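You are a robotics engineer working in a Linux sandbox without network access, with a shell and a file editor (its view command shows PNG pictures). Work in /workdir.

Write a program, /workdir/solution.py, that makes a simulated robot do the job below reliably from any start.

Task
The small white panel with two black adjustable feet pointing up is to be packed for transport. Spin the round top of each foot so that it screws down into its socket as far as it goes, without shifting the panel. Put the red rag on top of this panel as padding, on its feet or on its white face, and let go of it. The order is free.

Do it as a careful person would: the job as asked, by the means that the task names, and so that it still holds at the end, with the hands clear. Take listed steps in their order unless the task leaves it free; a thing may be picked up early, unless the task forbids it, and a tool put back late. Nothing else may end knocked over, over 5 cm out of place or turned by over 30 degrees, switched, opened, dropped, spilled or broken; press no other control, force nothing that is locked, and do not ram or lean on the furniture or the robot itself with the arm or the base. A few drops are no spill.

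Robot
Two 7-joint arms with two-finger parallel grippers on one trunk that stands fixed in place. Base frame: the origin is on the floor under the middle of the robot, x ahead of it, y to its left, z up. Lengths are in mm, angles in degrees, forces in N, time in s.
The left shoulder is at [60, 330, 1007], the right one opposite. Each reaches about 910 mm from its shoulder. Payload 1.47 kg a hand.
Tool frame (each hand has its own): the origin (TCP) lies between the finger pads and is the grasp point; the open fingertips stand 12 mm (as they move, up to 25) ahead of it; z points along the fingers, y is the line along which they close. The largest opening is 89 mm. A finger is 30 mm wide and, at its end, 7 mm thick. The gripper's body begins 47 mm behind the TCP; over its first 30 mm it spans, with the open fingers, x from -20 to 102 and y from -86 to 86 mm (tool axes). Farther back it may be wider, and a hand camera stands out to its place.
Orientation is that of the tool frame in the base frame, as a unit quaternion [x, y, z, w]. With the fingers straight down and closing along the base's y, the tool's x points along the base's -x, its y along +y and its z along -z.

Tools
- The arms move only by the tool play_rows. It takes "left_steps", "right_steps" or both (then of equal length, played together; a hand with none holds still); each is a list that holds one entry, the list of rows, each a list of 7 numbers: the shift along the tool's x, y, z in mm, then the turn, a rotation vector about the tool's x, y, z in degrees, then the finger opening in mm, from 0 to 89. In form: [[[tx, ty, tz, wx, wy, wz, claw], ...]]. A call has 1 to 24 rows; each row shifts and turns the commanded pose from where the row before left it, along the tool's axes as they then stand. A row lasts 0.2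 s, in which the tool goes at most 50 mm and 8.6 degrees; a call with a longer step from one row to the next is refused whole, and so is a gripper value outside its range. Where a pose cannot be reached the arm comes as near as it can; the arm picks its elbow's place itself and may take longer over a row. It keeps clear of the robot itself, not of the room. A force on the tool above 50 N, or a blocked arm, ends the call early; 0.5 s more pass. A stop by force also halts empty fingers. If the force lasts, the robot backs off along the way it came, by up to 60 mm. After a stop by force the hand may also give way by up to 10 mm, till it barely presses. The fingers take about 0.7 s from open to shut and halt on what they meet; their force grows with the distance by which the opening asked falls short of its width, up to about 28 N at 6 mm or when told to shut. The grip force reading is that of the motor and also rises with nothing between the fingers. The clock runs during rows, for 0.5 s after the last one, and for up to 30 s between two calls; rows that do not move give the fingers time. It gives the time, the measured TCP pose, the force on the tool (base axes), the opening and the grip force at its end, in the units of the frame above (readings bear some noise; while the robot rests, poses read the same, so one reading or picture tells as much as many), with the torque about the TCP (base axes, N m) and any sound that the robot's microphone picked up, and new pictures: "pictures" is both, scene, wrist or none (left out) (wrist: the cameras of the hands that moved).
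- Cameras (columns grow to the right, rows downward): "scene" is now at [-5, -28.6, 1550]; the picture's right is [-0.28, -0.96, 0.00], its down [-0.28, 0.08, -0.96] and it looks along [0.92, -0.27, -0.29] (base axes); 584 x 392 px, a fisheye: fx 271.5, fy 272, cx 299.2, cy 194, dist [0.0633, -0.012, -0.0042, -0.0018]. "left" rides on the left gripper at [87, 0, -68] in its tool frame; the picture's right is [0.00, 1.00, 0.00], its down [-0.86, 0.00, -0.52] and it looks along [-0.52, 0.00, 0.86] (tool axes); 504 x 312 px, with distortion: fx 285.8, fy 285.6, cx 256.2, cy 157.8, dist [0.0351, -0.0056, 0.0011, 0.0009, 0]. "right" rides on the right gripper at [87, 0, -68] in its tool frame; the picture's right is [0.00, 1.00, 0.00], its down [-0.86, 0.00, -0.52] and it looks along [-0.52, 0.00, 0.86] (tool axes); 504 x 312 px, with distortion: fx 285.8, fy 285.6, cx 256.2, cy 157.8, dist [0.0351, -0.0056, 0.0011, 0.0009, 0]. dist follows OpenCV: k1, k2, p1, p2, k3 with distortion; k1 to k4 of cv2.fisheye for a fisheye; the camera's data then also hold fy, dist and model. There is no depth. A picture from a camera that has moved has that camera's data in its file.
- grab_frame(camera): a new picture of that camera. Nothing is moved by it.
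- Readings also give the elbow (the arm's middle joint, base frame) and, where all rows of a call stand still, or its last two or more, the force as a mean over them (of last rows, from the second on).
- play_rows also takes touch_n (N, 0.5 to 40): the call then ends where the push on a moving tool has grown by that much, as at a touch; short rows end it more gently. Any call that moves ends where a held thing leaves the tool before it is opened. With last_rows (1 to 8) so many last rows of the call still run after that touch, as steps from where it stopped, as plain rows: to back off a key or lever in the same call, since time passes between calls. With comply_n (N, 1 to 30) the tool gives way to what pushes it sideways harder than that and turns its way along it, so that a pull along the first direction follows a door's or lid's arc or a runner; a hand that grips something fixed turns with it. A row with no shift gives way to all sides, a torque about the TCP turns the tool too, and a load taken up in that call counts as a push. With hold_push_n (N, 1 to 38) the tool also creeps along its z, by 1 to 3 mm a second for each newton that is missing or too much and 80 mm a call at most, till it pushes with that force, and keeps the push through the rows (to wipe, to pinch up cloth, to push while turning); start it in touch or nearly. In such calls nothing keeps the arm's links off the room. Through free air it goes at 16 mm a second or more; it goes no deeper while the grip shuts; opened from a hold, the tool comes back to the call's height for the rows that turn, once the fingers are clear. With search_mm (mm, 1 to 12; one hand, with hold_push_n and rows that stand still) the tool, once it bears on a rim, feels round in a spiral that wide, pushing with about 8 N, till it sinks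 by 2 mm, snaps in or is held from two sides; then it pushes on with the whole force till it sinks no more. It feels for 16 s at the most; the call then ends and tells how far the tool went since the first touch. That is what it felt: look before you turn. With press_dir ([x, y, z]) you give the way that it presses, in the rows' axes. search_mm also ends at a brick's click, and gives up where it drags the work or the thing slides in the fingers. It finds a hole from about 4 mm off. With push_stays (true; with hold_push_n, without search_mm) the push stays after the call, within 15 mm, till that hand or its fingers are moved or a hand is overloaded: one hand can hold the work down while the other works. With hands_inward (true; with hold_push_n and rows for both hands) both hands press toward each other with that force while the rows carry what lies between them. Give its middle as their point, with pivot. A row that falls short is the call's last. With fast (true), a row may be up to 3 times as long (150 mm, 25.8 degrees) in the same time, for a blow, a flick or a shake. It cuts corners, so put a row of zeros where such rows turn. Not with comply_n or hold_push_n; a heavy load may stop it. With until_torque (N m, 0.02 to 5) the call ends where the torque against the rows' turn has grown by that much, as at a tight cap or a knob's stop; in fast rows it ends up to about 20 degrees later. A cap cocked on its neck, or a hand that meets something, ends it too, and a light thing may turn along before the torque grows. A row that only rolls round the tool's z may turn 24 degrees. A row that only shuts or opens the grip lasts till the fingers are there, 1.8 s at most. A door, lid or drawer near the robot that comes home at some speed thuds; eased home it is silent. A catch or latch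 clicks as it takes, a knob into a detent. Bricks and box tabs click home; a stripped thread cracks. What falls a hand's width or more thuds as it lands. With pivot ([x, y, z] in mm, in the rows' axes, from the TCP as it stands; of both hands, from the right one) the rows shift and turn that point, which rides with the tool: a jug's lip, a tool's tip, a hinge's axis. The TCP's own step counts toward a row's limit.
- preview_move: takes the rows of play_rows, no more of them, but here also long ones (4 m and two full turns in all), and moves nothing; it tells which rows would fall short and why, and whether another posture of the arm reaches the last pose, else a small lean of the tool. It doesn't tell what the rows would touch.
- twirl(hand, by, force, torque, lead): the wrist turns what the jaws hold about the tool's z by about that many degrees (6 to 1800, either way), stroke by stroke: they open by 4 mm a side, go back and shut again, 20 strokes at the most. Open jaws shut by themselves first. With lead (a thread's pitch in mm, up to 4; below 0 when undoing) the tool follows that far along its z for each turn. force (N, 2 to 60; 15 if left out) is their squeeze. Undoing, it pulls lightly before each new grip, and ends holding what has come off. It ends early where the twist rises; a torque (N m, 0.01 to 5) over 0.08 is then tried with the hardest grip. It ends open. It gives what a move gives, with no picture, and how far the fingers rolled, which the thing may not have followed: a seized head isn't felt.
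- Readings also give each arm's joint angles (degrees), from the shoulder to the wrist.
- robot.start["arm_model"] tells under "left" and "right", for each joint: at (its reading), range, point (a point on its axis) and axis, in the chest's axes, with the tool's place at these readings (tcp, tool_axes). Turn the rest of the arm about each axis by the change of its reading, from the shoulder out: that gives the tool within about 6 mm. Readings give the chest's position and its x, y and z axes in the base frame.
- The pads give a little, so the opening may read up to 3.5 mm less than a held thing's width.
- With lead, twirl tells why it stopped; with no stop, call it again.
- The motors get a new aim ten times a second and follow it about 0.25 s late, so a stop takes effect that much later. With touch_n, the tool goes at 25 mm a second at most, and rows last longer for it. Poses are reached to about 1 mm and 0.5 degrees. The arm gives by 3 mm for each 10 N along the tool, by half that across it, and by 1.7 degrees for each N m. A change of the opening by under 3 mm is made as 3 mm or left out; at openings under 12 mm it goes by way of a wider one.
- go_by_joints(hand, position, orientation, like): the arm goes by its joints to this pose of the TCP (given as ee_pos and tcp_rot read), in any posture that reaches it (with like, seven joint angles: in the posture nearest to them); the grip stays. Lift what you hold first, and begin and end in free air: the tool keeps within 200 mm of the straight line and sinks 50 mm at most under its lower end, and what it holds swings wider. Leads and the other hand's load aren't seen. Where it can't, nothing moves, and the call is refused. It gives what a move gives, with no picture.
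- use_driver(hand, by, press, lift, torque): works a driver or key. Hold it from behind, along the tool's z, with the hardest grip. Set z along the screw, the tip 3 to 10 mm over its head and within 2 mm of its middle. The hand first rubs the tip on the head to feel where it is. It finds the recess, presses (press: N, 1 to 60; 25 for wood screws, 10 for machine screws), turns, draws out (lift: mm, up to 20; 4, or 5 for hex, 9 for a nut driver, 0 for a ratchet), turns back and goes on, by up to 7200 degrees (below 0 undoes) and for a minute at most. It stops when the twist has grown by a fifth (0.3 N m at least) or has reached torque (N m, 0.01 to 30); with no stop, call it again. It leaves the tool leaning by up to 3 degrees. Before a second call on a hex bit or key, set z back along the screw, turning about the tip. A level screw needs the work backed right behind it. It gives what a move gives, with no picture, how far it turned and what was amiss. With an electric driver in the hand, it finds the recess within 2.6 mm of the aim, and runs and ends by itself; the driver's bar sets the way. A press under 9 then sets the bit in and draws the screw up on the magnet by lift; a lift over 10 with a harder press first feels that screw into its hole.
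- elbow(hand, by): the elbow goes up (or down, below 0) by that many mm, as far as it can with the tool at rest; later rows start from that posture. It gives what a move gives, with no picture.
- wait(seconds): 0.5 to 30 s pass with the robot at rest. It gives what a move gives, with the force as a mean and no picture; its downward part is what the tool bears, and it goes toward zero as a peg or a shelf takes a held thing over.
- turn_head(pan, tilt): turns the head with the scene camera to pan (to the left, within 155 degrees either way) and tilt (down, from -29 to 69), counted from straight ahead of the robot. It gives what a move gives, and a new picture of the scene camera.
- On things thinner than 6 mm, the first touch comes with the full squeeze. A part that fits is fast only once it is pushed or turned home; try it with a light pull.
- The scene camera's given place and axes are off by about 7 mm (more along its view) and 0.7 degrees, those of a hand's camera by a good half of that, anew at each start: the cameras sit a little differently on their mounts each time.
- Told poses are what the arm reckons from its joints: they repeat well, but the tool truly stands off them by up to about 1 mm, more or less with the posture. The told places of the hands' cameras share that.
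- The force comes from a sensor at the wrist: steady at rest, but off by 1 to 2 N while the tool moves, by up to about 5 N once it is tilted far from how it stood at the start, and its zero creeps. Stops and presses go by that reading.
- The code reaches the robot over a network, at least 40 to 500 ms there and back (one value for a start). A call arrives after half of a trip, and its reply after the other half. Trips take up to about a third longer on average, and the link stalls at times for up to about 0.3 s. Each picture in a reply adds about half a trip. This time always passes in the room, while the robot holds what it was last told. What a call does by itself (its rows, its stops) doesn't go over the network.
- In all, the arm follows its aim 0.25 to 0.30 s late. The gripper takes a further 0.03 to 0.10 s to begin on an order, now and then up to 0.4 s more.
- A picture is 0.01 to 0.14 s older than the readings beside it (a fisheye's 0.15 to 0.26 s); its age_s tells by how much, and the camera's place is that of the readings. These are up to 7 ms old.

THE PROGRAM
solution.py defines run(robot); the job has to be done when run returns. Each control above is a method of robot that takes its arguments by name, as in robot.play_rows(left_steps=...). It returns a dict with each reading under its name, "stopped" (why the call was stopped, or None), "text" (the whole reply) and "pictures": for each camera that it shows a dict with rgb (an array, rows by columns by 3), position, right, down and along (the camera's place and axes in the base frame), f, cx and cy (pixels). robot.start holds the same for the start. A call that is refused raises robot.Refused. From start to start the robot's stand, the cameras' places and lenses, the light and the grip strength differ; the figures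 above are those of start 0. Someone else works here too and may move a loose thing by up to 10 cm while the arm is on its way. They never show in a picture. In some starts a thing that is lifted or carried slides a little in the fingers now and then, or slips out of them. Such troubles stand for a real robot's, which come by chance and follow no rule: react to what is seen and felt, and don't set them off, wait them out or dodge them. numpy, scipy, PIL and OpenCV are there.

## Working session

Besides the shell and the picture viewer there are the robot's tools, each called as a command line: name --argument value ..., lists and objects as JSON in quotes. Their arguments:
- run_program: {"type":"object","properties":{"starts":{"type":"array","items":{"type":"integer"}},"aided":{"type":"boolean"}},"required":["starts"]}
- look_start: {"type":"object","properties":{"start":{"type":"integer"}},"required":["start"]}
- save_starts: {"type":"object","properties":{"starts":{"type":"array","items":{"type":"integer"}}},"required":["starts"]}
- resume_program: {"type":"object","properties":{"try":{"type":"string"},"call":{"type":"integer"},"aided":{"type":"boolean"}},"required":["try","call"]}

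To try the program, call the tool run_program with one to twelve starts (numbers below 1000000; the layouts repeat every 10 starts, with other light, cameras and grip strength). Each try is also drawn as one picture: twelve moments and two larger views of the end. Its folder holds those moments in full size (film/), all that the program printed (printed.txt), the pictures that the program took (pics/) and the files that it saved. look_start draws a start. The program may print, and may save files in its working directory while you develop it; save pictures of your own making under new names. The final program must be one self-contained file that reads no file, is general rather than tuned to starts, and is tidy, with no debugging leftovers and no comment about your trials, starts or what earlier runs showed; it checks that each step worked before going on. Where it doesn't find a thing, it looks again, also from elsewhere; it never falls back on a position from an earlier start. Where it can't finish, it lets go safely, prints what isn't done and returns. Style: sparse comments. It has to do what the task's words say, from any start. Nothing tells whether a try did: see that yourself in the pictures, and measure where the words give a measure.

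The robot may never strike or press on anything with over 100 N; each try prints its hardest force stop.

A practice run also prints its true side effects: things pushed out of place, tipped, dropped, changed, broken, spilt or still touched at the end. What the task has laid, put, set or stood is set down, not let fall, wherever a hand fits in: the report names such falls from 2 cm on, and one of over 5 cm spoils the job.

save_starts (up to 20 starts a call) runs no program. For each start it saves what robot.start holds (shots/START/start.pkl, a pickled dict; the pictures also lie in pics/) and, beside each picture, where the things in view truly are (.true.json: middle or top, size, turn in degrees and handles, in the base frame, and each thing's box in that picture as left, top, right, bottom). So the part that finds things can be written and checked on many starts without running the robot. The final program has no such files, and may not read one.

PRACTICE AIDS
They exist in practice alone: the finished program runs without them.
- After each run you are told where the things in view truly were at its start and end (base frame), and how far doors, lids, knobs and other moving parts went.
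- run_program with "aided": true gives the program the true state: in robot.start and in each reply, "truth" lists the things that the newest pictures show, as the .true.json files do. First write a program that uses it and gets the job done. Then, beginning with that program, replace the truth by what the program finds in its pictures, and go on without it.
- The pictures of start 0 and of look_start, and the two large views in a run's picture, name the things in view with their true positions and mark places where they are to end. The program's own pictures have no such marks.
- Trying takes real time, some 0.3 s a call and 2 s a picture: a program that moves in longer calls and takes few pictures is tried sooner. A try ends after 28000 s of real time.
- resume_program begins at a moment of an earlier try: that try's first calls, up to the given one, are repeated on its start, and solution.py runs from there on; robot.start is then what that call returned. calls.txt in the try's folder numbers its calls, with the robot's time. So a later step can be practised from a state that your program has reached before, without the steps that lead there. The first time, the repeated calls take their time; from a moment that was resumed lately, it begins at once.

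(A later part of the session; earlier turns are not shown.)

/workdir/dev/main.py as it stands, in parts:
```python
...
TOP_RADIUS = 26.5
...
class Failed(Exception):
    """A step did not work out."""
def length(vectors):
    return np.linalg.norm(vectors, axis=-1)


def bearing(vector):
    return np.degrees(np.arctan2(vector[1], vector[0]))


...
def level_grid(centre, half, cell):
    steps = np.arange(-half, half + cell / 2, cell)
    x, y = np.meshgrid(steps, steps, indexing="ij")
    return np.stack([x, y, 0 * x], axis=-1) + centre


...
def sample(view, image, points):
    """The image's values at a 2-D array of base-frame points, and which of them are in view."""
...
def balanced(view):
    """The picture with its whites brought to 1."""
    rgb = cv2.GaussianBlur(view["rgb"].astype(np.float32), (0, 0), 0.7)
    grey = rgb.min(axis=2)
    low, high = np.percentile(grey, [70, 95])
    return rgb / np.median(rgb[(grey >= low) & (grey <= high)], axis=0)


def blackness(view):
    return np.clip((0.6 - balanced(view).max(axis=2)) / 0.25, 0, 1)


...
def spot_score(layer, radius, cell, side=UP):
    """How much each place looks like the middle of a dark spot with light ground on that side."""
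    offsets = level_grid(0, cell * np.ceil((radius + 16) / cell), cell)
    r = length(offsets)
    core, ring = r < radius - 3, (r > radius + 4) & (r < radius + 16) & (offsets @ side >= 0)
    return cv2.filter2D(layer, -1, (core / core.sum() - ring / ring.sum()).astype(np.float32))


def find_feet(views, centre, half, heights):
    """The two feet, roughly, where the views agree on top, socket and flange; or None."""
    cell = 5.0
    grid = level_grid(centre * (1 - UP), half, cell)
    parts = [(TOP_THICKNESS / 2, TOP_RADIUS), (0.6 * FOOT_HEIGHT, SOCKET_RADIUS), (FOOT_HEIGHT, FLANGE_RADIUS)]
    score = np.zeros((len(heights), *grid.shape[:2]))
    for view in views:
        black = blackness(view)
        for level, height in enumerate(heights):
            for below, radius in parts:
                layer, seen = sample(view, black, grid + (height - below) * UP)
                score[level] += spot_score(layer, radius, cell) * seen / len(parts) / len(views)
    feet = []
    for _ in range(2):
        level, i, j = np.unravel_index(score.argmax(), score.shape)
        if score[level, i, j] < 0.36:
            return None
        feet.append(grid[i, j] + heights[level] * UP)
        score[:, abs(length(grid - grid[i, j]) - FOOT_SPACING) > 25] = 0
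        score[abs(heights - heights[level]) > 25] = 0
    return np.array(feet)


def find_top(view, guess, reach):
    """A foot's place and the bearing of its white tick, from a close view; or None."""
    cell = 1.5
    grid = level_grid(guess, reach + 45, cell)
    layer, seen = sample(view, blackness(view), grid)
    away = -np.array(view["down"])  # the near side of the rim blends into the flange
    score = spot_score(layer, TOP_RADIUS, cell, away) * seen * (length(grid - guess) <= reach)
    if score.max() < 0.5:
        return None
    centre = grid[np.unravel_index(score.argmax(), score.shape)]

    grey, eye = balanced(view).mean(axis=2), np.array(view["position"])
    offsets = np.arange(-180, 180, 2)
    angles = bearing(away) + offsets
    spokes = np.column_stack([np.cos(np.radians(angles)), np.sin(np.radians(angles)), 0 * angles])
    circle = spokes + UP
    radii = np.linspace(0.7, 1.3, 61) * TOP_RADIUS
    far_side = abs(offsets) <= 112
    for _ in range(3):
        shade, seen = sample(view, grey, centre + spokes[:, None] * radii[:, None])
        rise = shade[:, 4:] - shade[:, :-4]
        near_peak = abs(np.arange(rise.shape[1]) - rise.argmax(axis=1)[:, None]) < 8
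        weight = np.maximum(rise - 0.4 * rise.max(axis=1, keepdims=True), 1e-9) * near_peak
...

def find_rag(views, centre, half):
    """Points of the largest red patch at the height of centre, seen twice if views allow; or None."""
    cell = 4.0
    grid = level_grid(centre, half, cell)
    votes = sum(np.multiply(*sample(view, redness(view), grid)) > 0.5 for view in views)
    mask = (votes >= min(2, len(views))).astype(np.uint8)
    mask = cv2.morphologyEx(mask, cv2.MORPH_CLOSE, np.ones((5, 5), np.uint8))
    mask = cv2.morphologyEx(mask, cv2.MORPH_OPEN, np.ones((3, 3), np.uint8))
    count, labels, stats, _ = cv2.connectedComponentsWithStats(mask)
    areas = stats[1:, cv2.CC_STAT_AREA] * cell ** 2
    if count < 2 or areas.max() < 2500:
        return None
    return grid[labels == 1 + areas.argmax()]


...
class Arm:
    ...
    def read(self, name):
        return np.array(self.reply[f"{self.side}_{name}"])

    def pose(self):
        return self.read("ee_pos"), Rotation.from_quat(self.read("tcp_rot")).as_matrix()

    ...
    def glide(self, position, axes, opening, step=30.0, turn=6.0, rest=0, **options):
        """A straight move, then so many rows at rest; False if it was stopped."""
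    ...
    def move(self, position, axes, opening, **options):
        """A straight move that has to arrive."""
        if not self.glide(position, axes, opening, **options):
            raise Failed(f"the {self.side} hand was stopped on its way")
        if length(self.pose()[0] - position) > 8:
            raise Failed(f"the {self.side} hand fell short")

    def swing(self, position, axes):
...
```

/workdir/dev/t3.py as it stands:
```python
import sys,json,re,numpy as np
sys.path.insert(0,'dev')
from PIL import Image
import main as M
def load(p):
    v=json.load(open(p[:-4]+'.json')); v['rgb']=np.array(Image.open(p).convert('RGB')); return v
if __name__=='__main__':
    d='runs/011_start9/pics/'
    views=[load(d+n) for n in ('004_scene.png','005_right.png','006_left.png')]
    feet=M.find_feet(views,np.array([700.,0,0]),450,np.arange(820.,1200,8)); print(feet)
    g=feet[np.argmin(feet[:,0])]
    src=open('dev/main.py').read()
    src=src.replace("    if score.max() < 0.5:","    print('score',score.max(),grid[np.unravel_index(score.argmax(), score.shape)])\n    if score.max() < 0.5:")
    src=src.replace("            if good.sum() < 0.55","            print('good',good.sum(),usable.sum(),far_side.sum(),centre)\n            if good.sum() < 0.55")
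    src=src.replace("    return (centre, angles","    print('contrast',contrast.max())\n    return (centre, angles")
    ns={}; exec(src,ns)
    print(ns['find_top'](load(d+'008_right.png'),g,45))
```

View /workdir/m.png

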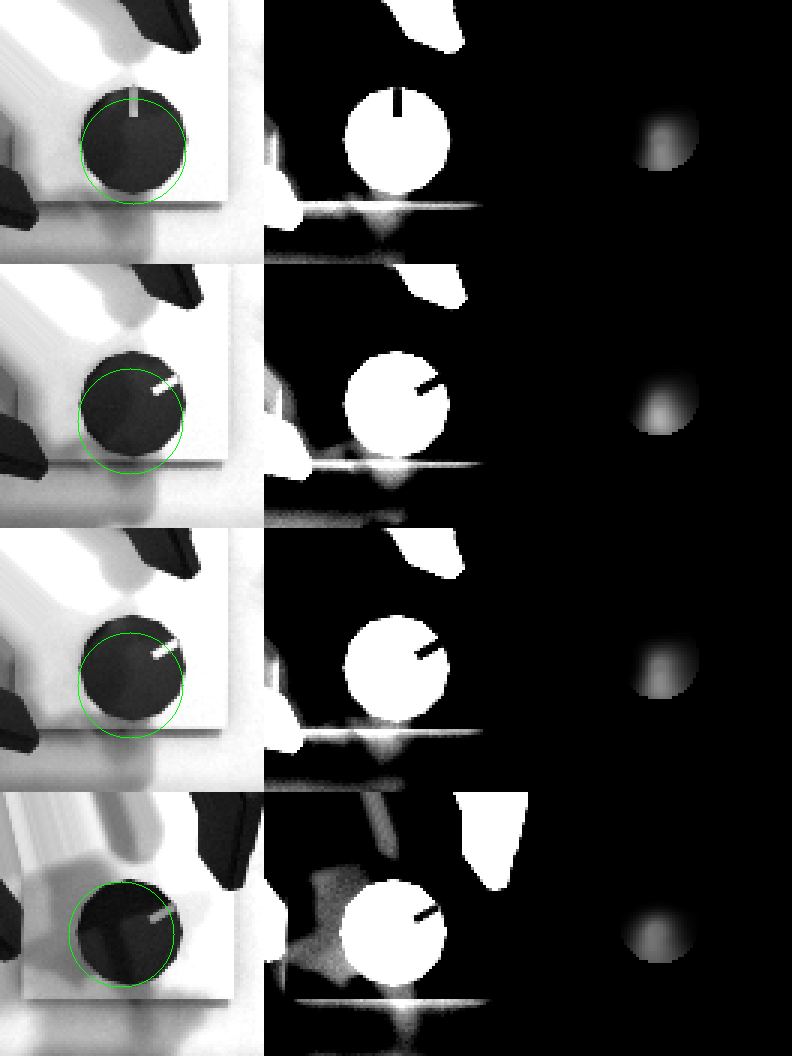

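```bash
cd /workdir; cat > dev/t9.py <<'EOF'
import sys,glob,re,numpy as np,importlib
sys.path.insert(0,'dev')
from t3 import load
from multiprocessing import Pool
import cv2; cv2.setNumThreads(1)
import main as M
LAY={0:(730,-140),3:(730,-140),6:(730,-140),9:(730,-140),1:(780,-90),4:(780,-90),7:(780,-90),2:(730,-90),5:(730,-90),8:(730,-90)}
V={'0.6/.25':lambda b:np.clip((0.6-b)/.25,0,1),'.5/.2':lambda b:np.clip((0.5-b)/.2,0,1),'.45/.15':lambda b:np.clip((0.45-b)/.15,0,1),
   '.45/.25':lambda b:np.clip((0.45-b)/.25,0,1),'.4/.15':lambda b:np.clip((0.4-b)/.15,0,1),'.5/.3':lambda b:np.clip((0.5-b)/.3,0,1),'lin':lambda b:np.clip(1-b,0,1)}
def ring_score(layer,radius,cell,side,gap,width):
    o=M.level_grid(0,cell*np.ceil((radius+16)/cell),cell); r=M.length(o)
    core,ring=r<radius-gap[0],(r>radius+gap[1])&(r<radius+width)&(o@side>=0)
    return cv2.filter2D(layer,-1,(core/core.sum()-ring/ring.sum()).astype(np.float32))
K={'orig':((3,4),16),'tight':((1,1),8),'mid':((2,2),10)}
def one(p):
    s=int(re.search(r'start(\d+)',p).group(1)); v=load(p)
    if v['along'][2]>-0.85 or '/000_' in p or '011_start10' in p: return None
    c=np.array([*LAY[s%10],1049.]); feet=[c+[-85,0,0],c+[85,0,0]]
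    P=np.array(v['position']); f=min(feet,key=lambda f:np.linalg.norm(np.cross(f-P,v['along'])))
    d=np.linalg.norm(f-P); far=d>180
    if d>260: return None
    reach=45 if far else 20
    r=M.find_top(v,f,reach)
    t=r[0] if r else np.array([819.4,-89,1053.5])
    b=M.balanced(v).max(axis=2); away=-np.array(v['down']); out={}
    for dz in ((-20,0,20) if far else (-8,0,8)):
        g=P+(t-P)*(t[2]+dz-P[2])/(t[2]-P[2]); grid=M.level_grid(g,reach+45,1.5)
        for gam in (0.8,1,1.25):
          bb,seen=M.sample(v,(b**gam).astype(np.float32),grid)
          for k,fn in V.items():
            for kk,(gap,w) in K.items():
                sc=ring_score(fn(bb).astype(np.float32),M.TOP_RADIUS,1.5,away,gap,w)*seen*(M.length(grid-g)<=reach)
                out.setdefault((k,kk,gam),[]).append((sc.max(),M.length(grid[np.unravel_index(sc.argmax(),sc.shape)]-g)))
    return far,out
if __name__=='__main__':
    ps=sorted(glob.glob('runs/00[79]_*/pics/*_right.png')+glob.glob('runs/01[0-9]_*/pics/*_right.png'))
    with Pool(4) as pool: R=[r for r in pool.map(one,ps) if r]
    for k in V:
      for kk in K:
        s=f'{k:8} {kk:6}'
        for gam in (0.8,1,1.25):
            for far in (True,False):
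                A=np.array([x for r in R if r[0]==far for x in r[1][(k,kk,gam)]])
                s+=f" | {A[:,0].min():.2f} {np.percentile(A[:,1],95):4.1f} {A[:,1].max():4.1f}"
        print(s)
EOF
time python dev/t9.py
```

```text
0.6/.25  orig   | 0.94  6.0  6.0 | 0.80  4.1  5.6 | 0.95  6.0  6.2 | 0.76  4.5 10.0 | 0.89  6.2  7.5 | 0.66  7.0 19.4
0.6/.25  tight  | 0.89  4.7  4.7 | 0.75  2.7  5.5 | 0.89  4.7  4.7 | 0.71  3.5 15.0 | 0.80  6.2  6.2 | 0.66  4.1 19.4
0.6/.25  mid    | 0.91  4.7  4.7 | 0.78  2.7  8.6 | 0.92  4.7  4.7 | 0.74  4.0 13.0 | 0.85  4.7  6.2 | 0.64  4.1 19.2
.5/.2    orig   | 0.92  4.5  6.0 | 0.57  4.1  5.5 | 0.94  6.0  6.0 | 0.84  4.1  5.6 | 0.95  6.0  6.2 | 0.75  4.5 10.0
.5/.2    tight  | 0.86  4.5  4.7 | 0.52  2.7  2.7 | 0.89  4.7  4.7 | 0.77  2.7 10.0 | 0.90  4.7  4.7 | 0.72  3.5 15.0
.5/.2    mid    | 0.88  4.7  4.7 | 0.55  2.7  5.6 | 0.91  4.7  4.7 | 0.81  2.7  8.6 | 0.92  4.7  4.7 | 0.74  4.0 13.0
.45/.15  orig   | 0.91  4.5  4.7 | 0.45  4.1  5.9 | 0.94  6.0  6.0 | 0.82  4.1  5.6 | 0.95  6.0  6.0 | 0.78  4.3  8.5
.45/.15  tight  | 0.85  3.4  4.7 | 0.41  2.7  2.7 | 0.88  4.7  4.7 | 0.77  2.7  4.0 | 0.90  4.7  4.7 | 0.74  3.5 13.6
.45/.15  mid    | 0.87  4.7  4.7 | 0.43  2.7  4.5 | 0.91  4.7  4.7 | 0.80  2.7  7.1 | 0.92  4.7  4.7 | 0.76  3.5 11.5
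.45/.25  orig   | 0.69  4.5  4.7 | 0.28  4.5  5.9 | 0.92  4.5  6.0 | 0.58  4.1  5.6 | 0.94  6.0  6.0 | 0.83  4.1  5.6
.45/.25  tight  | 0.65  3.4  4.2 | 0.25  2.7  4.0 | 0.86  4.5  4.7 | 0.53  2.7  3.5 | 0.89  4.7  4.7 | 0.76  2.7  8.6
.45/.25  mid    | 0.66  3.4  4.7 | 0.27  2.7  4.5 | 0.88  4.7  4.7 | 0.56  2.7  7.1 | 0.91  4.7  4.7 | 0.80  2.7  8.6
.4/.15   orig   | 0.81  4.5  4.7 | 0.21  4.5  7.8 | 0.92  4.5  6.0 | 0.60  4.1  5.6 | 0.94  6.0  6.0 | 0.84  4.1  5.6
.4/.15   tight  | 0.74  3.4  4.2 | 0.19  2.7  5.9 | 0.87  4.5  4.7 | 0.56  2.7  2.7 | 0.89  4.7  4.7 | 0.78  2.7 10.3
.4/.15   mid    | 0.76  3.4  3.4 | 0.20  2.7  5.9 | 0.89  4.7  4.7 | 0.58  2.7  7.1 | 0.91  4.7  4.7 | 0.81  2.7  8.6
.5/.3    orig   | 0.73  4.5  4.7 | 0.39  4.1  5.5 | 0.92  4.5  6.0 | 0.64  4.1  5.6 | 0.94  6.0  6.0 | 0.81  4.3  8.5
.5/.3    tight  | 0.69  3.4  4.7 | 0.36  2.7  2.7 | 0.86  4.7  4.7 | 0.60  2.7  4.0 | 0.89  4.7  4.7 | 0.74  3.5 10.0
.5/.3    mid    | 0.70  3.4  4.7 | 0.37  2.7  4.0 | 0.89  4.7  4.7 | 0.62  2.7  7.1 | 0.91  4.7  4.7 | 0.78  3.5 10.0
lin      orig   | 0.60  6.0  6.4 | 0.46  5.6  7.0 | 0.61  6.0  6.7 | 0.47  5.6  7.0 | 0.61  6.0  6.7 | 0.45  5.6 11.2
lin      tight  | 0.54  4.7  6.7 | 0.45  3.5  6.0 | 0.55  4.7  6.7 | 0.46  3.5  8.1 | 0.54  4.7  8.7 | 0.44  4.0 10.3
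lin      mid    | 0.56  4.7  5.4 | 0.46  4.1  5.6 | 0.58  4.7  6.7 | 0.47  4.1  6.0 | 0.57  4.7  7.5 | 0.45  4.1 14.5
real	1m37.013s
user	3m7.867s
sys	0m1.605s
```

```bash
cd /workdir; cp solution.py dev/main_v5.py; python - <<'EOF'
p='dev/main.py'; s=open(p).read()
s=s.replace('''def blackness(view):
    return np.clip((0.6 - balanced(view).max(axis=2)) / 0.25, 0, 1)
''','''def blackness(view, limit=0.6):
    return np.clip(2.4 * (1 - balanced(view).max(axis=2) / limit), 0, 1)
''')
old=s[s.index('def find_top(view'):s.index('    offsets = np.arange(-180, 180, 2)')]
new='''def fit_top(view, centre, away):
    """Fits a circle to the rim near centre; gives its middle and the white tick's bearing, or None."""
    grey, eye = balanced(view).mean(axis=2), np.array(view["position"])
'''
s=s.replace(old,new)
s=s.replace('''def find_rag(views''','''def find_top(view, guess, reach):
    """A foot's place and the bearing of its tick, from a close view; or None."""
    cell = 1.5
    grid = level_grid(guess, reach + 45, cell)
    away = -np.array(view["down"])  # the near side of the rim blends into the flange
    for limit in (0.5, 0.4, 0.6):  # the light decides which one parts the foot from its shadow
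        layer, seen = sample(view, blackness(view, limit), grid)
        score = spot_score(layer, TOP_RADIUS, cell, away) * seen * (length(grid - guess) <= reach)
        found = score.max() > 0.5 and fit_top(view, grid[np.unravel_index(score.argmax(), score.shape)], away)
        if found:
            return found
    return None


def find_rag(views''')
open(p,'w').write(s)
EOF
diff dev/main_v5.py dev/main.py; time python dev/t4.py main_v5 main
cat > solution.py <<'EOF'
import numpy as np
def run(robot):
    s=robot.start
    print(s["text"])
    print([j for j in s["arm_model"]["right"]["range"]] if "arm_model" in s else s.keys())
EOF
```

```text
95,96c95,96
< def blackness(view):
<     return np.clip((0.6 - balanced(view).max(axis=2)) / 0.25, 0, 1)
---
> def blackness(view, limit=0.6):
>     return np.clip(2.4 * (1 - balanced(view).max(axis=2) / limit), 0, 1)
136,146c136,137
< def find_top(view, guess, reach):
<     """A foot's place and the bearing of its white tick, from a close view; or None."""
<     cell = 1.5
<     grid = level_grid(guess, reach + 45, cell)
<     layer, seen = sample(view, blackness(view), grid)
<     away = -np.array(view["down"])  # the near side of the rim blends into the flange
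<     score = spot_score(layer, TOP_RADIUS, cell, away) * seen * (length(grid - guess) <= reach)
<     if score.max() < 0.5:
<         return None
<     centre = grid[np.unravel_index(score.argmax(), score.shape)]
< 
---
> def fit_top(view, centre, away):
>     """Fits a circle to the rim near centre; gives its middle and the white tick's bearing, or None."""
172a164,177
> 
> 
> def find_top(view, guess, reach):
>     """A foot's place and the bearing of its tick, from a close view; or None."""
>     cell = 1.5
>     grid = level_grid(guess, reach + 45, cell)
>     away = -np.array(view["down"])  # the near side of the rim blends into the flange
>     for limit in (0.5, 0.4, 0.6):  # the light decides which one parts the foot from its shadow
>         layer, seen = sample(view, blackness(view, limit), grid)
>         score = spot_score(layer, TOP_RADIUS, cell, away) * seen * (length(grid - guess) <= reach)
>         found = score.max() > 0.5 and fit_top(view, grid[np.unravel_index(score.argmax(), score.shape)], away)
>         if found:
>             return found
>     return None
main_v5 far 504 fail 4 min [ -4.9  -6.6 -34.9] max [20.4 31.  14.3] spread [0.02 0.01 0.03] ['011_start10/pics/066_right.png']
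main_v5 near 3102 fail 14 min [-5.7 -6.2 -9.2] max [ 8.2  4.6 13.7] spread [0.06 0.04 0.21] ['011_start10/pics/069_right.png', '017_start48/pics/108_right.png', '017_start48/pics/125_right.png', '017_start48/pics/187_right.png']
main far 504 fail 4 min [ -4.9  -6.6 -34.9] max [20.4 31.  14.3] spread [0.02 0.01 0.03] ['011_start10/pics/066_right.png']
main near 3102 fail 6 min [-5.7 -6.2 -9.2] max [ 8.2  4.6 13.7] spread [0.03 0.02 0.09] ['011_start10/pics/069_right.png']
real	2m28.763s
user	4m31.648s
sys	0m17.207s
```

resume_program --try "017_start42" --call 91 --aided true

```text
start 42: the program ran to its end; ended at 241 s after 0 calls; force stops 0; side effects: none; picture: runs/018_start42/film.png
truly, at the start (base frame, mm): left adjustable foot middle [645.0, -90.0, 1040.0], turned to 180.0 degrees (shut 0.0, open 720.0); right adjustable foot middle [815.0, -90.0, 1043.0], turned to 270.0 degrees (shut 0.0, open 720.0); red rag middle [754.0, 151.0, 943.0], its own corners [[759.0, 176.0, 926.0], [791.0, 112.0, 928.0], [832.0, 91.0, 926.0], [661.0, 174.0, 927.0]], 30% lying open; upturned base panel middle [730.0, -90.0, 963.0], turned 0.0 degrees; left leg thread middle [645.0, -90.0, 1003.0], slid to 5.0 (shut 0.0, open 20.0)
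truly, at the end (base frame, mm): left adjustable foot middle [646.0, -90.0, 1036.0], turned to -0.0 degrees (shut 0.0, open 720.0); right adjustable foot middle [816.0, -90.0, 1042.0], turned to 209.9 degrees (shut 0.0, open 720.0); red rag middle [754.0, 151.0, 943.0], its own corners [[759.0, 176.0, 927.0], [792.0, 112.0, 929.0], [832.0, 91.0, 927.0], [661.0, 173.0, 927.0]], 30% lying open; upturned base panel middle [731.0, -90.0, 963.0], turned 0.0 degrees; white door leaf middle [765.0, 143.0, 917.0], turned -78.0 degrees; white door leaf middle [752.0, 133.0, 899.0], turned -79.0 degrees; end sliding window middle [1071.0, -146.0, 1270.0], slid to 0.0 (shut 0.0, open 780.0); black bubble wrap middle [672.0, 256.0, 867.0], its own corners [[375.0, 557.0, 725.0], [450.0, -198.0, 882.0], [1005.0, -130.0, 888.0], [874.0, 563.0, 700.0]], 84% lying open
truly, parts that move: left adjustable foot turns from 0 (shut) to 720 (open) degrees: 180 at the start, 0 to 180 on the way, -0 at the end; right adjustable foot turns from 0 (shut) to 720 (open) degrees: 270 at the start, 209.9 to 270 on the way, 209.9 at the end; left leg thread slides from 0 (shut) to 20 (open) mm: 5 at the start, 0 to 5 on the way, -0 at the end; right leg thread slides from 0 (shut) to 20 (open) mm: 7.5 at the start, 5.8 to 7.5 on the way, 5.8 at the end; end sliding window slides from 0 (shut) to 780 (open) mm: 0 at the start, 0 to 0 on the way, 0 at the end
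time: 240.8
left_ee_pos: [480.0, 299.8, 1249.7]
left_tcp_rot: [0.802, -0.191, 0.551, 0.132]
left_contact_force: [-0.1, -0.1, -0.1]
left_mean force: [-0.13, -0.14, -0.13]
left_wrist_torque: [0.01, -0.03, 0.01]
left_gripper_width: 88.9
left_gripper_force: 0.1
left_joint angles: [19.4, -48.8, -15.8, 141.8, 31.3, 23.9, -46.9]
left_elbow: [-112.0, 406.0, 1238.0]
right_ee_pos: [796.7, -111.1, 1061.4]
right_tcp_rot: [0.859, 0.384, 0.31, -0.139]
right_contact_force: [-1.5, -1.4, -0.8]
right_mean force: [-1.47, -1.06, -1.2]
right_wrist_torque: [0.23, -0.24, -0.02]
right_gripper_width: 88.9
right_gripper_force: 0.0
right_joint angles: [-0.2, 39.5, 19.4, 62.4, 14.0, 47.6, -43.2]
right_elbow: [285.0, -313.0, 1201.8]
right joints allow a turn about the tool's z of: [230.0, -150.0]
chest position: [-0.1, 0.0, 1007.0]
chest axes: [[1.0, 0.0, 0.0], [0.0, 1.0, 0.0], [0.0, 0.0, 1.0]]
head pan, tilt: [0.0, 35.0]
[[-175.0, 175.0], [-116.0, 118.0], [-175.0, 175.0], [-3.0, 181.0], [-175.0, 175.0], [-95.0, 178.0], [-175.0, 175.0]]
```

```bash
cd /workdir; cp dev/main_v5.py solution.py
```

```text
(no output)
```

```bash
cd /workdir; cat > solution.py <<'EOF'
def run(robot):
    print("\n".join(l for l in robot.start["text"].split("\n") if not l.startswith(("left_","chest","head"))))
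EOF
```

```text
(no output)
```

resume_program --try "017_start42" --call 90 --aided true

```text
start 42: the program ran to its end; ended at 237 s after 0 calls; force stops 0; side effects: none; picture: runs/019_start42/film.png
truly, at the start (base frame, mm): left adjustable foot middle [645.0, -90.0, 1040.0], turned to 180.0 degrees (shut 0.0, open 720.0); right adjustable foot middle [815.0, -90.0, 1043.0], turned to 270.0 degrees (shut 0.0, open 720.0); red rag middle [754.0, 151.0, 943.0], its own corners [[759.0, 176.0, 926.0], [791.0, 112.0, 928.0], [832.0, 91.0, 926.0], [661.0, 174.0, 927.0]], 30% lying open; upturned base panel middle [730.0, -90.0, 963.0], turned 0.0 degrees; left leg thread middle [645.0, -90.0, 1003.0], slid to 5.0 (shut 0.0, open 20.0)
truly, at the end (base frame, mm): left adjustable foot middle [646.0, -90.0, 1036.0], turned to -0.0 degrees (shut 0.0, open 720.0); right adjustable foot middle [816.0, -90.0, 1042.0], turned to 209.9 degrees (shut 0.0, open 720.0); red rag middle [754.0, 151.0, 943.0], its own corners [[759.0, 176.0, 927.0], [792.0, 112.0, 929.0], [832.0, 91.0, 927.0], [661.0, 173.0, 927.0]], 30% lying open; upturned base panel middle [731.0, -90.0, 963.0], turned 0.0 degrees; white door leaf middle [765.0, 143.0, 917.0], turned -78.0 degrees; white door leaf middle [752.0, 133.0, 899.0], turned -79.0 degrees; end sliding window middle [1071.0, -146.0, 1270.0], slid to 0.0 (shut 0.0, open 780.0); black bubble wrap middle [672.0, 256.0, 867.0], its own corners [[375.0, 557.0, 725.0], [450.0, -198.0, 882.0], [1005.0, -130.0, 888.0], [874.0, 563.0, 700.0]], 84% lying open
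truly, parts that move: left adjustable foot turns from 0 (shut) to 720 (open) degrees: 180 at the start, 0 to 180 on the way, -0 at the end; right adjustable foot turns from 0 (shut) to 720 (open) degrees: 270 at the start, 209.9 to 270 on the way, 209.9 at the end; left leg thread slides from 0 (shut) to 20 (open) mm: 5 at the start, 0 to 5 on the way, -0 at the end; right leg thread slides from 0 (shut) to 20 (open) mm: 7.5 at the start, 5.8 to 7.5 on the way, 5.8 at the end; end sliding window slides from 0 (shut) to 780 (open) mm: 0 at the start, 0 to 0 on the way, 0 at the end
time: 237.2
right_ee_pos: [814.1, -89.9, 1037.5]
right_tcp_rot: [0.934, -0.092, 0.343, 0.036]
right_contact_force: [-0.4, -1.2, -0.9]
right_mean force: [-0.3, -1.03, -0.82]
right_wrist_torque: [0.13, -0.13, 0.11]
right_gripper_width: 88.9
right_gripper_force: 0.0
right_joint angles: [34.2, 45.5, -21.9, 57.7, -9.0, 45.0, 39.0]
right_elbow: [272.0, -210.0, 1177.8]
right joints allow a turn about the tool's z of: [150.0, -230.0]
```

resume_program --try "017_start42" --call 89 --aided true

```text
start 42: the program ran to its end; ended at 236 s after 0 calls; force stops 0; side effects: base foot2 is still touched; picture: runs/020_start42/film.png
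truly, at the start (base frame, mm): left adjustable foot middle [645.0, -90.0, 1040.0], turned to 180.0 degrees (shut 0.0, open 720.0); right adjustable foot middle [815.0, -90.0, 1043.0], turned to 270.0 degrees (shut 0.0, open 720.0); red rag middle [754.0, 151.0, 943.0], its own corners [[759.0, 176.0, 926.0], [791.0, 112.0, 928.0], [832.0, 91.0, 926.0], [661.0, 174.0, 927.0]], 30% lying open; upturned base panel middle [730.0, -90.0, 963.0], turned 0.0 degrees; left leg thread middle [645.0, -90.0, 1003.0], slid to 5.0 (shut 0.0, open 20.0)
truly, at the end (base frame, mm): left adjustable foot middle [645.0, -90.0, 1036.0], turned to -0.0 degrees (shut 0.0, open 720.0); right adjustable foot middle [815.0, -91.0, 1042.0], turned to 209.9 degrees (shut 0.0, open 720.0); red rag middle [754.0, 151.0, 943.0], its own corners [[759.0, 176.0, 927.0], [791.0, 112.0, 929.0], [832.0, 91.0, 927.0], [661.0, 173.0, 927.0]], 30% lying open; upturned base panel middle [730.0, -90.0, 963.0], turned 0.0 degrees; white door leaf middle [765.0, 143.0, 917.0], turned -78.0 degrees; white door leaf middle [752.0, 133.0, 899.0], turned -80.0 degrees; end sliding window middle [1071.0, -146.0, 1270.0], slid to 0.0 (shut 0.0, open 780.0); black bubble wrap middle [672.0, 256.0, 867.0], its own corners [[375.0, 557.0, 725.0], [450.0, -198.0, 882.0], [1005.0, -130.0, 888.0], [874.0, 563.0, 700.0]], 84% lying open
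truly, parts that move: left adjustable foot turns from 0 (shut) to 720 (open) degrees: 180 at the start, 0 to 180 on the way, -0 at the end; right adjustable foot turns from 0 (shut) to 720 (open) degrees: 270 at the start, 209.9 to 270 on the way, 209.9 at the end; left leg thread slides from 0 (shut) to 20 (open) mm: 5 at the start, 0 to 5 on the way, -0 at the end; right leg thread slides from 0 (shut) to 20 (open) mm: 7.5 at the start, 5.8 to 7.5 on the way, 5.8 at the end; end sliding window slides from 0 (shut) to 780 (open) mm: 0 at the start, 0 to 0 on the way, 0 at the end
time: 235.5
right_ee_pos: [814.0, -90.0, 1037.5]
right_tcp_rot: [0.934, -0.093, 0.343, 0.036]
right_contact_force: [3.3, 0.0, 6.6]
right_mean force: [3.19, 0.2, 6.69]
right_wrist_torque: [0.05, -0.01, 0.16]
right_gripper_width: 53.2
right_gripper_force: 28.0
right_joint angles: [34.2, 45.4, -21.9, 57.9, -9.0, 44.9, 39.0]
right_elbow: [272.0, -210.0, 1177.8]
right joints allow a turn about the tool's z of: [150.0, -230.0]
```

```bash
cd /workdir; cp dev/main_v5.py solution.py
```

```text
(no output)
```

```bash
cd /workdir; cat > dev/t10.py <<'EOF'
import sys,glob,numpy as np
sys.path.insert(0,'dev')
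from t3 import load
import main as M
np.set_printoptions(precision=1,suppress=True)
for p in sorted(glob.glob('runs/017_start42/pics/*_right.png')):
    v=load(p)
    if v['along'][2]>-0.85 or '/000' in p: continue
    P=np.array(v['position']); f=min([np.array([645,-90,1052.]),np.array([815,-90,1052.])],key=lambda f:np.linalg.norm(np.cross(f-P,v['along'])))
    r=M.find_top(v,f,45)
    # tcp from camera
    y=np.array(v['right']); d=np.array(v['down']); a=np.array(v['along'])
    x=-0.857*d-0.515*a; z=-0.515*d+0.857*a
    print(p[-13:], 'tcp',P-87*x+68*z,'pitch %.1f yaw %.1f'%(-np.degrees(np.arcsin(z[2])),M.bearing(z)), r and r[0], r and round(r[1]))
EOF
python dev/t10.py; cat dev/main.py dev/wrap.py > solution.py
```

```text
009_right.png tcp [ 561.4 -117.1 1150.8] pitch 49.9 yaw 23.1 [ 644.7  -86.2 1042.7] 89
011_right.png tcp [ 621.1  -96.8 1064. ] pitch 50.3 yaw 23.3 [ 644.   -87.  1043.9] 93
014_right.png tcp [ 617.9  -83.8 1066.4] pitch 50.2 yaw -7.4 [ 646.   -87.2 1044.5] 91
016_right.png tcp [ 630.1 -108.8 1065.7] pitch 50.3 yaw 52.9 [ 642.4  -87.6 1044.2] 89
039_right.png tcp [ 628.8 -110.5 1061.6] pitch 50.7 yaw 53.4 [ 643.   -87.6 1043. ] 31
060_right.png tcp [ 629.  -112.4 1061.2] pitch 50.2 yaw 53.2 [ 643.   -87.3 1041.2] -31
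081_right.png tcp [ 628.3 -112.8 1057.8] pitch 50.5 yaw 52.8 [ 643.2  -87.6 1040. ] -87
093_right.png tcp [ 629.5 -111.8 1061.9] pitch 50.3 yaw 53.2 [ 643.1  -87.3 1039.8] -89
098_right.png tcp [ 724.5 -109.2 1150.2] pitch 50.3 yaw 18.4 [ 815.2  -86.  1046.3] 178
100_right.png tcp [ 790.5  -94.6 1068.6] pitch 50.2 yaw 18.5 [ 814.9  -86.4 1047.3] 182
103_right.png tcp [ 789.1  -81.5 1068.5] pitch 50.0 yaw -11.2 [ 816.7  -87.4 1047.2] -183
105_right.png tcp [ 800.3 -107.6 1069.4] pitch 50.2 yaw 47.8 [ 813.2  -87.6 1047.3] 178
130_right.png tcp [ 722.1 -111.3 1144.2] pitch 46.2 yaw 18.3 [ 816.6  -85.9 1043.8] 119
132_right.png tcp [ 791.   -95.6 1062.5] pitch 46.3 yaw 18.2 [ 815.7  -86.6 1045.6] 116
134_right.png tcp [ 787.6  -81.  1065.5] pitch 46.0 yaw -11.6 [ 817.4  -87.3 1045.5] 122
137_right.png tcp [ 798.9 -108.4 1065.8] pitch 46.2 yaw 48.2 [ 813.9  -87.  1045.6] 118
152_right.png tcp [ 795.7 -110.4 1059.8] pitch 46.2 yaw 48.7 [ 814.1  -87.2 1044.2] 62
167_right.png tcp [ 797.2 -111.4 1057.9] pitch 46.2 yaw 48.5 [ 814.2  -86.6 1042.4] 2
183_right.png tcp [ 796.9 -112.  1058.9] pitch 46.3 yaw 48.7 [ 814.2  -86.7 1040.6] -58
197_right.png tcp [ 797.  -111.4 1060.8] pitch 45.8 yaw 48.4 [ 814.4  -86.9 1040. ] -92
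```

run_program --starts '[42]' --aided true

```text
start 42: the program ran to its end; ended at 472 s after 174 calls; force stops 0; side effects: none; picture: runs/021_start42/film.png
truly, at the start (base frame, mm): left adjustable foot middle [645.0, -90.0, 1040.0], turned to 180.0 degrees (shut 0.0, open 720.0); right adjustable foot middle [815.0, -90.0, 1043.0], turned to 270.0 degrees (shut 0.0, open 720.0); red rag middle [754.0, 151.0, 943.0], its own corners [[759.0, 176.0, 926.0], [791.0, 112.0, 928.0], [832.0, 91.0, 926.0], [661.0, 174.0, 927.0]], 30% lying open; upturned base panel middle [730.0, -90.0, 963.0], turned 0.0 degrees; left leg thread middle [645.0, -90.0, 1003.0], slid to 5.0 (shut 0.0, open 20.0)
truly, at the end (base frame, mm): left adjustable foot middle [646.0, -90.0, 1036.0], turned to -0.0 degrees (shut 0.0, open 720.0); right adjustable foot middle [816.0, -90.0, 1036.0], turned to 0.0 degrees (shut 0.0, open 720.0); red rag middle [748.0, -83.0, 966.0], its own corners [[765.0, -88.0, 944.0], [719.0, -127.0, 944.0], [785.0, -158.0, 944.0], [698.0, 10.0, 945.0]], 22% lying open; upturned base panel middle [731.0, -90.0, 963.0], turned 0.0 degrees; left leg thread middle [646.0, -90.0, 998.0], slid to -0.0 (shut 0.0, open 20.0); black bubble wrap middle [672.0, 256.0, 867.0], its own corners [[375.0, 557.0, 725.0], [450.0, -198.0, 882.0], [1005.0, -130.0, 888.0], [874.0, 563.0, 700.0]], 84% lying open
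truly, parts that move: left adjustable foot turns from 0 (shut) to 720 (open) degrees: 180 at the start, 0 to 180 on the way, -0 at the end; right adjustable foot turns from 0 (shut) to 720 (open) degrees: 270 at the start, 0 to 270 on the way, 0 at the end; left leg thread slides from 0 (shut) to 20 (open) mm: 5 at the start, 0 to 5 on the way, -0 at the end; right leg thread slides from 0 (shut) to 20 (open) mm: 7.5 at the start, 0 to 7.5 on the way, -0 at the end; end sliding window slides from 0 (shut) to 780 (open) mm: 0 at the start, 0 to 0 on the way, 0 at the end
A foot is down at its stop after 178 degrees.
A foot is down at its stop after 272 degrees.
The rag lies on the panel.
```

```bash
cd /workdir; cp dev/main_v5.py solution.py; D=$(ls -d runs/*_start42 | tail -1); echo $D; sed -n '1,400p' $D/log.txt | grep -v '^        ' | cut -c1-210 | sed -n 70,125p
```

```text
runs/021_start42
```

```bash
cd /workdir; grep -v '^        ' runs/021_start42/log.txt | grep -v grab_frame | sed -E 's/ J\[.*\]//; s/, /,/g' | cut -c1-170 | sed -n 52,80p
python - <<'EOF'
p='dev/main.py'; s=open(p).read()
old='''        if not self.glide(position, axes, opening, **options):
            raise Failed(f"the {self.side} hand was stopped on its way")
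        if length(self.pose()[0] - position) > 8:
            raise Failed(f"the {self.side} hand fell short")
'''
new='''        for _ in range(2):
            if not self.glide(position, axes, opening, **options):
                raise Failed(f"the {self.side} hand was stopped on its way")
            if length(self.pose()[0] - position) < 8:
                return
        raise Failed(f"the {self.side} hand fell short")
'''
assert old in s
open(p,'w').write(s.replace(old,new))
EOF
cp dev/main.py solution.py
```

```text
61 t169.2 stroke>take_hold play_rows r [644.6,-90.1,1031.1] y53.0 p49.9 F[-2.3,-1.1,2.8] T[0.15,-0.15,-0.05] w53.7
62 t170.5 stroke>twist play_rows r [644.6,-90.1,1031.3] y52.0 p50.0 F[-0.5,-1.0,-0.1] T[0.19,-0.2,-0.02] w53.7 STOP stopped in row 3 (right hand): the torque grew by the 
63 t171.8 stroke>twist play_rows r [644.6,-90.1,1031.2] y52.3 p50.1 F[-0.9,-1.1,-0.1] T[0.2,-0.21,-0.02] w53.7 STOP stopped in row 3 (right hand): the torque grew by the 
64 t173.1 stroke>twist play_rows r [644.6,-90.1,1031.2] y52.3 p50.1 F[-0.9,-1.2,-0.9] T[0.21,-0.21,-0.01] w53.7 STOP stopped in row 3 (right hand): the torque grew by the
65 t174.5 grip play_rows r [644.6,-90.0,1031.2] y52.0 p50.0 F[-1.5,-0.8,-0.9] T[0.17,-0.23,-0.06] w88.9
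66 t176.2 look>move play_rows r [628.9,-110.9,1061.9] y53.4 p50.1 F[-1.2,-1.3,-1.1] T[0.23,-0.21,-0.01] w88.9
68 t178.9 withdraw play_rows r [600.3,-150.1,1119.3] y53.4 p50.1 F[-1.1,-1.1,-0.8] T[0.19,-0.18,-0.02] w88.9
69 t181.3 withdraw play_rows r [600.0,-149.0,1189.4] y53.3 p50.3 F[-1.4,-1.1,-1.1] T[0.21,-0.23,-0.04] w88.9
70 t183.3 approach>swing go_by_joints r [724.6,-108.3,1150.4] y18.4 p50.1 F[-1.2,-1.4,-0.9] T[0.2,-0.23,0.1] w88.9
72 t186.4 approach>look>move play_rows r [791.2,-93.7,1067.9] y18.6 p50.0 F[-1.1,-1.7,-0.9] T[0.22,-0.24,0.12] w88.9
74 t189.3 approach>look>move play_rows r [789.4,-81.4,1069.7] y-11.8 p50.0 F[-0.8,-0.9,-1.1] T[0.09,-0.21,0.1] w88.9
76 t193.4 approach>look>move play_rows r [799.9,-107.3,1069.7] y48.3 p50.0 F[-1.3,-0.8,-0.9] T[0.16,-0.22,-0.03] w88.9
78 t196.3 stroke>take_hold>move play_rows r [815.1,-89.8,1038.7] y48.6 p49.8 F[-1.4,-1.0,-0.9] T[0.19,-0.22,-0.03] w88.9
79 t197.8 stroke>take_hold>move play_rows r [814.9,-91.0,1038.4] y48.6 p50.1 F[-1.3,-1.0,-1.0] T[0.2,-0.22,-0.02] w68.9
80 t200.2 stroke>take_hold play_rows r [814.6,-90.7,1038.6] y48.6 p50.1 F[-1.6,-1.2,-0.9] T[0.2,-0.22,-0.03] w53.2
81 t201.7 stroke>take_hold play_rows r [814.6,-90.7,1038.6] y48.6 p50.1 F[-1.1,-0.9,1.1] T[0.22,-0.22,-0.06] w53.2
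82 t203.3 stroke>take_hold play_rows r [814.5,-90.8,1038.5] y48.8 p50.0 F[-0.6,-0.7,3.2] T[0.18,-0.17,-0.06] w53.2
83 t211.0 stroke>twist play_rows r [814.5,-90.3,1038.2] y36.3 p50.0 F[-5.6,-3.7,3.9] T[0.44,-0.15,0.02] w53.2
84 t216.8 stroke>twist play_rows r [814.3,-90.3,1037.8] y24.8 p50.0 F[-1.0,-1.1,4.5] T[0.42,-0.02,0.05] w53.2
85 t223.7 stroke>twist play_rows r [814.3,-90.1,1037.3] y12.5 p49.9 F[-1.5,-1.5,3.5] T[0.16,-0.34,0.14] w53.2
86 t229.9 stroke>twist play_rows r [814.2,-90.0,1037.0] y0.7 p49.9 F[-1.2,-0.4,3.4] T[0.13,-0.29,0.13] w53.2
87 t235.2 stroke>twist play_rows r [814.3,-90.0,1036.6] y-11.8 p50.0 F[0.5,-0.2,3.4] T[0.07,-0.07,0.12] w53.2
88 t237.4 grip play_rows r [814.3,-89.9,1036.8] y-11.8 p50.0 F[-0.7,-1.1,-0.9] T[0.11,-0.17,0.11] w88.9
89 t241.1 look>move play_rows r [797.7,-110.1,1065.8] y48.6 p50.2 F[-1.2,-1.1,-0.9] T[0.2,-0.2,-0.01] w88.9
91 t244.0 stroke>take_hold>move play_rows r [815.3,-90.9,1037.1] y48.3 p49.9 F[-1.6,-1.2,-0.9] T[0.2,-0.24,-0.04] w88.9
92 t245.6 stroke>take_hold>move play_rows r [815.3,-90.9,1036.9] y48.2 p49.9 F[-1.3,-1.1,-1.0] T[0.2,-0.21,-0.02] w68.9
93 t247.7 stroke>take_hold play_rows r [814.9,-90.6,1037.1] y48.2 p50.2 F[-1.2,-1.1,-0.9] T[0.18,-0.2,-0.03] w53.7
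94 t249.3 stroke>take_hold play_rows r [814.9,-90.7,1037.1] y48.3 p50.0 F[-0.3,-0.6,1.6] T[0.14,-0.14,-0.04] w53.7
95 t250.8 stroke>take_hold play_rows r [814.8,-90.7,1037.0] y48.3 p50.0 F[0.3,-0.7,3.4] T[0.16,-0.05,0.0] w53.7
```

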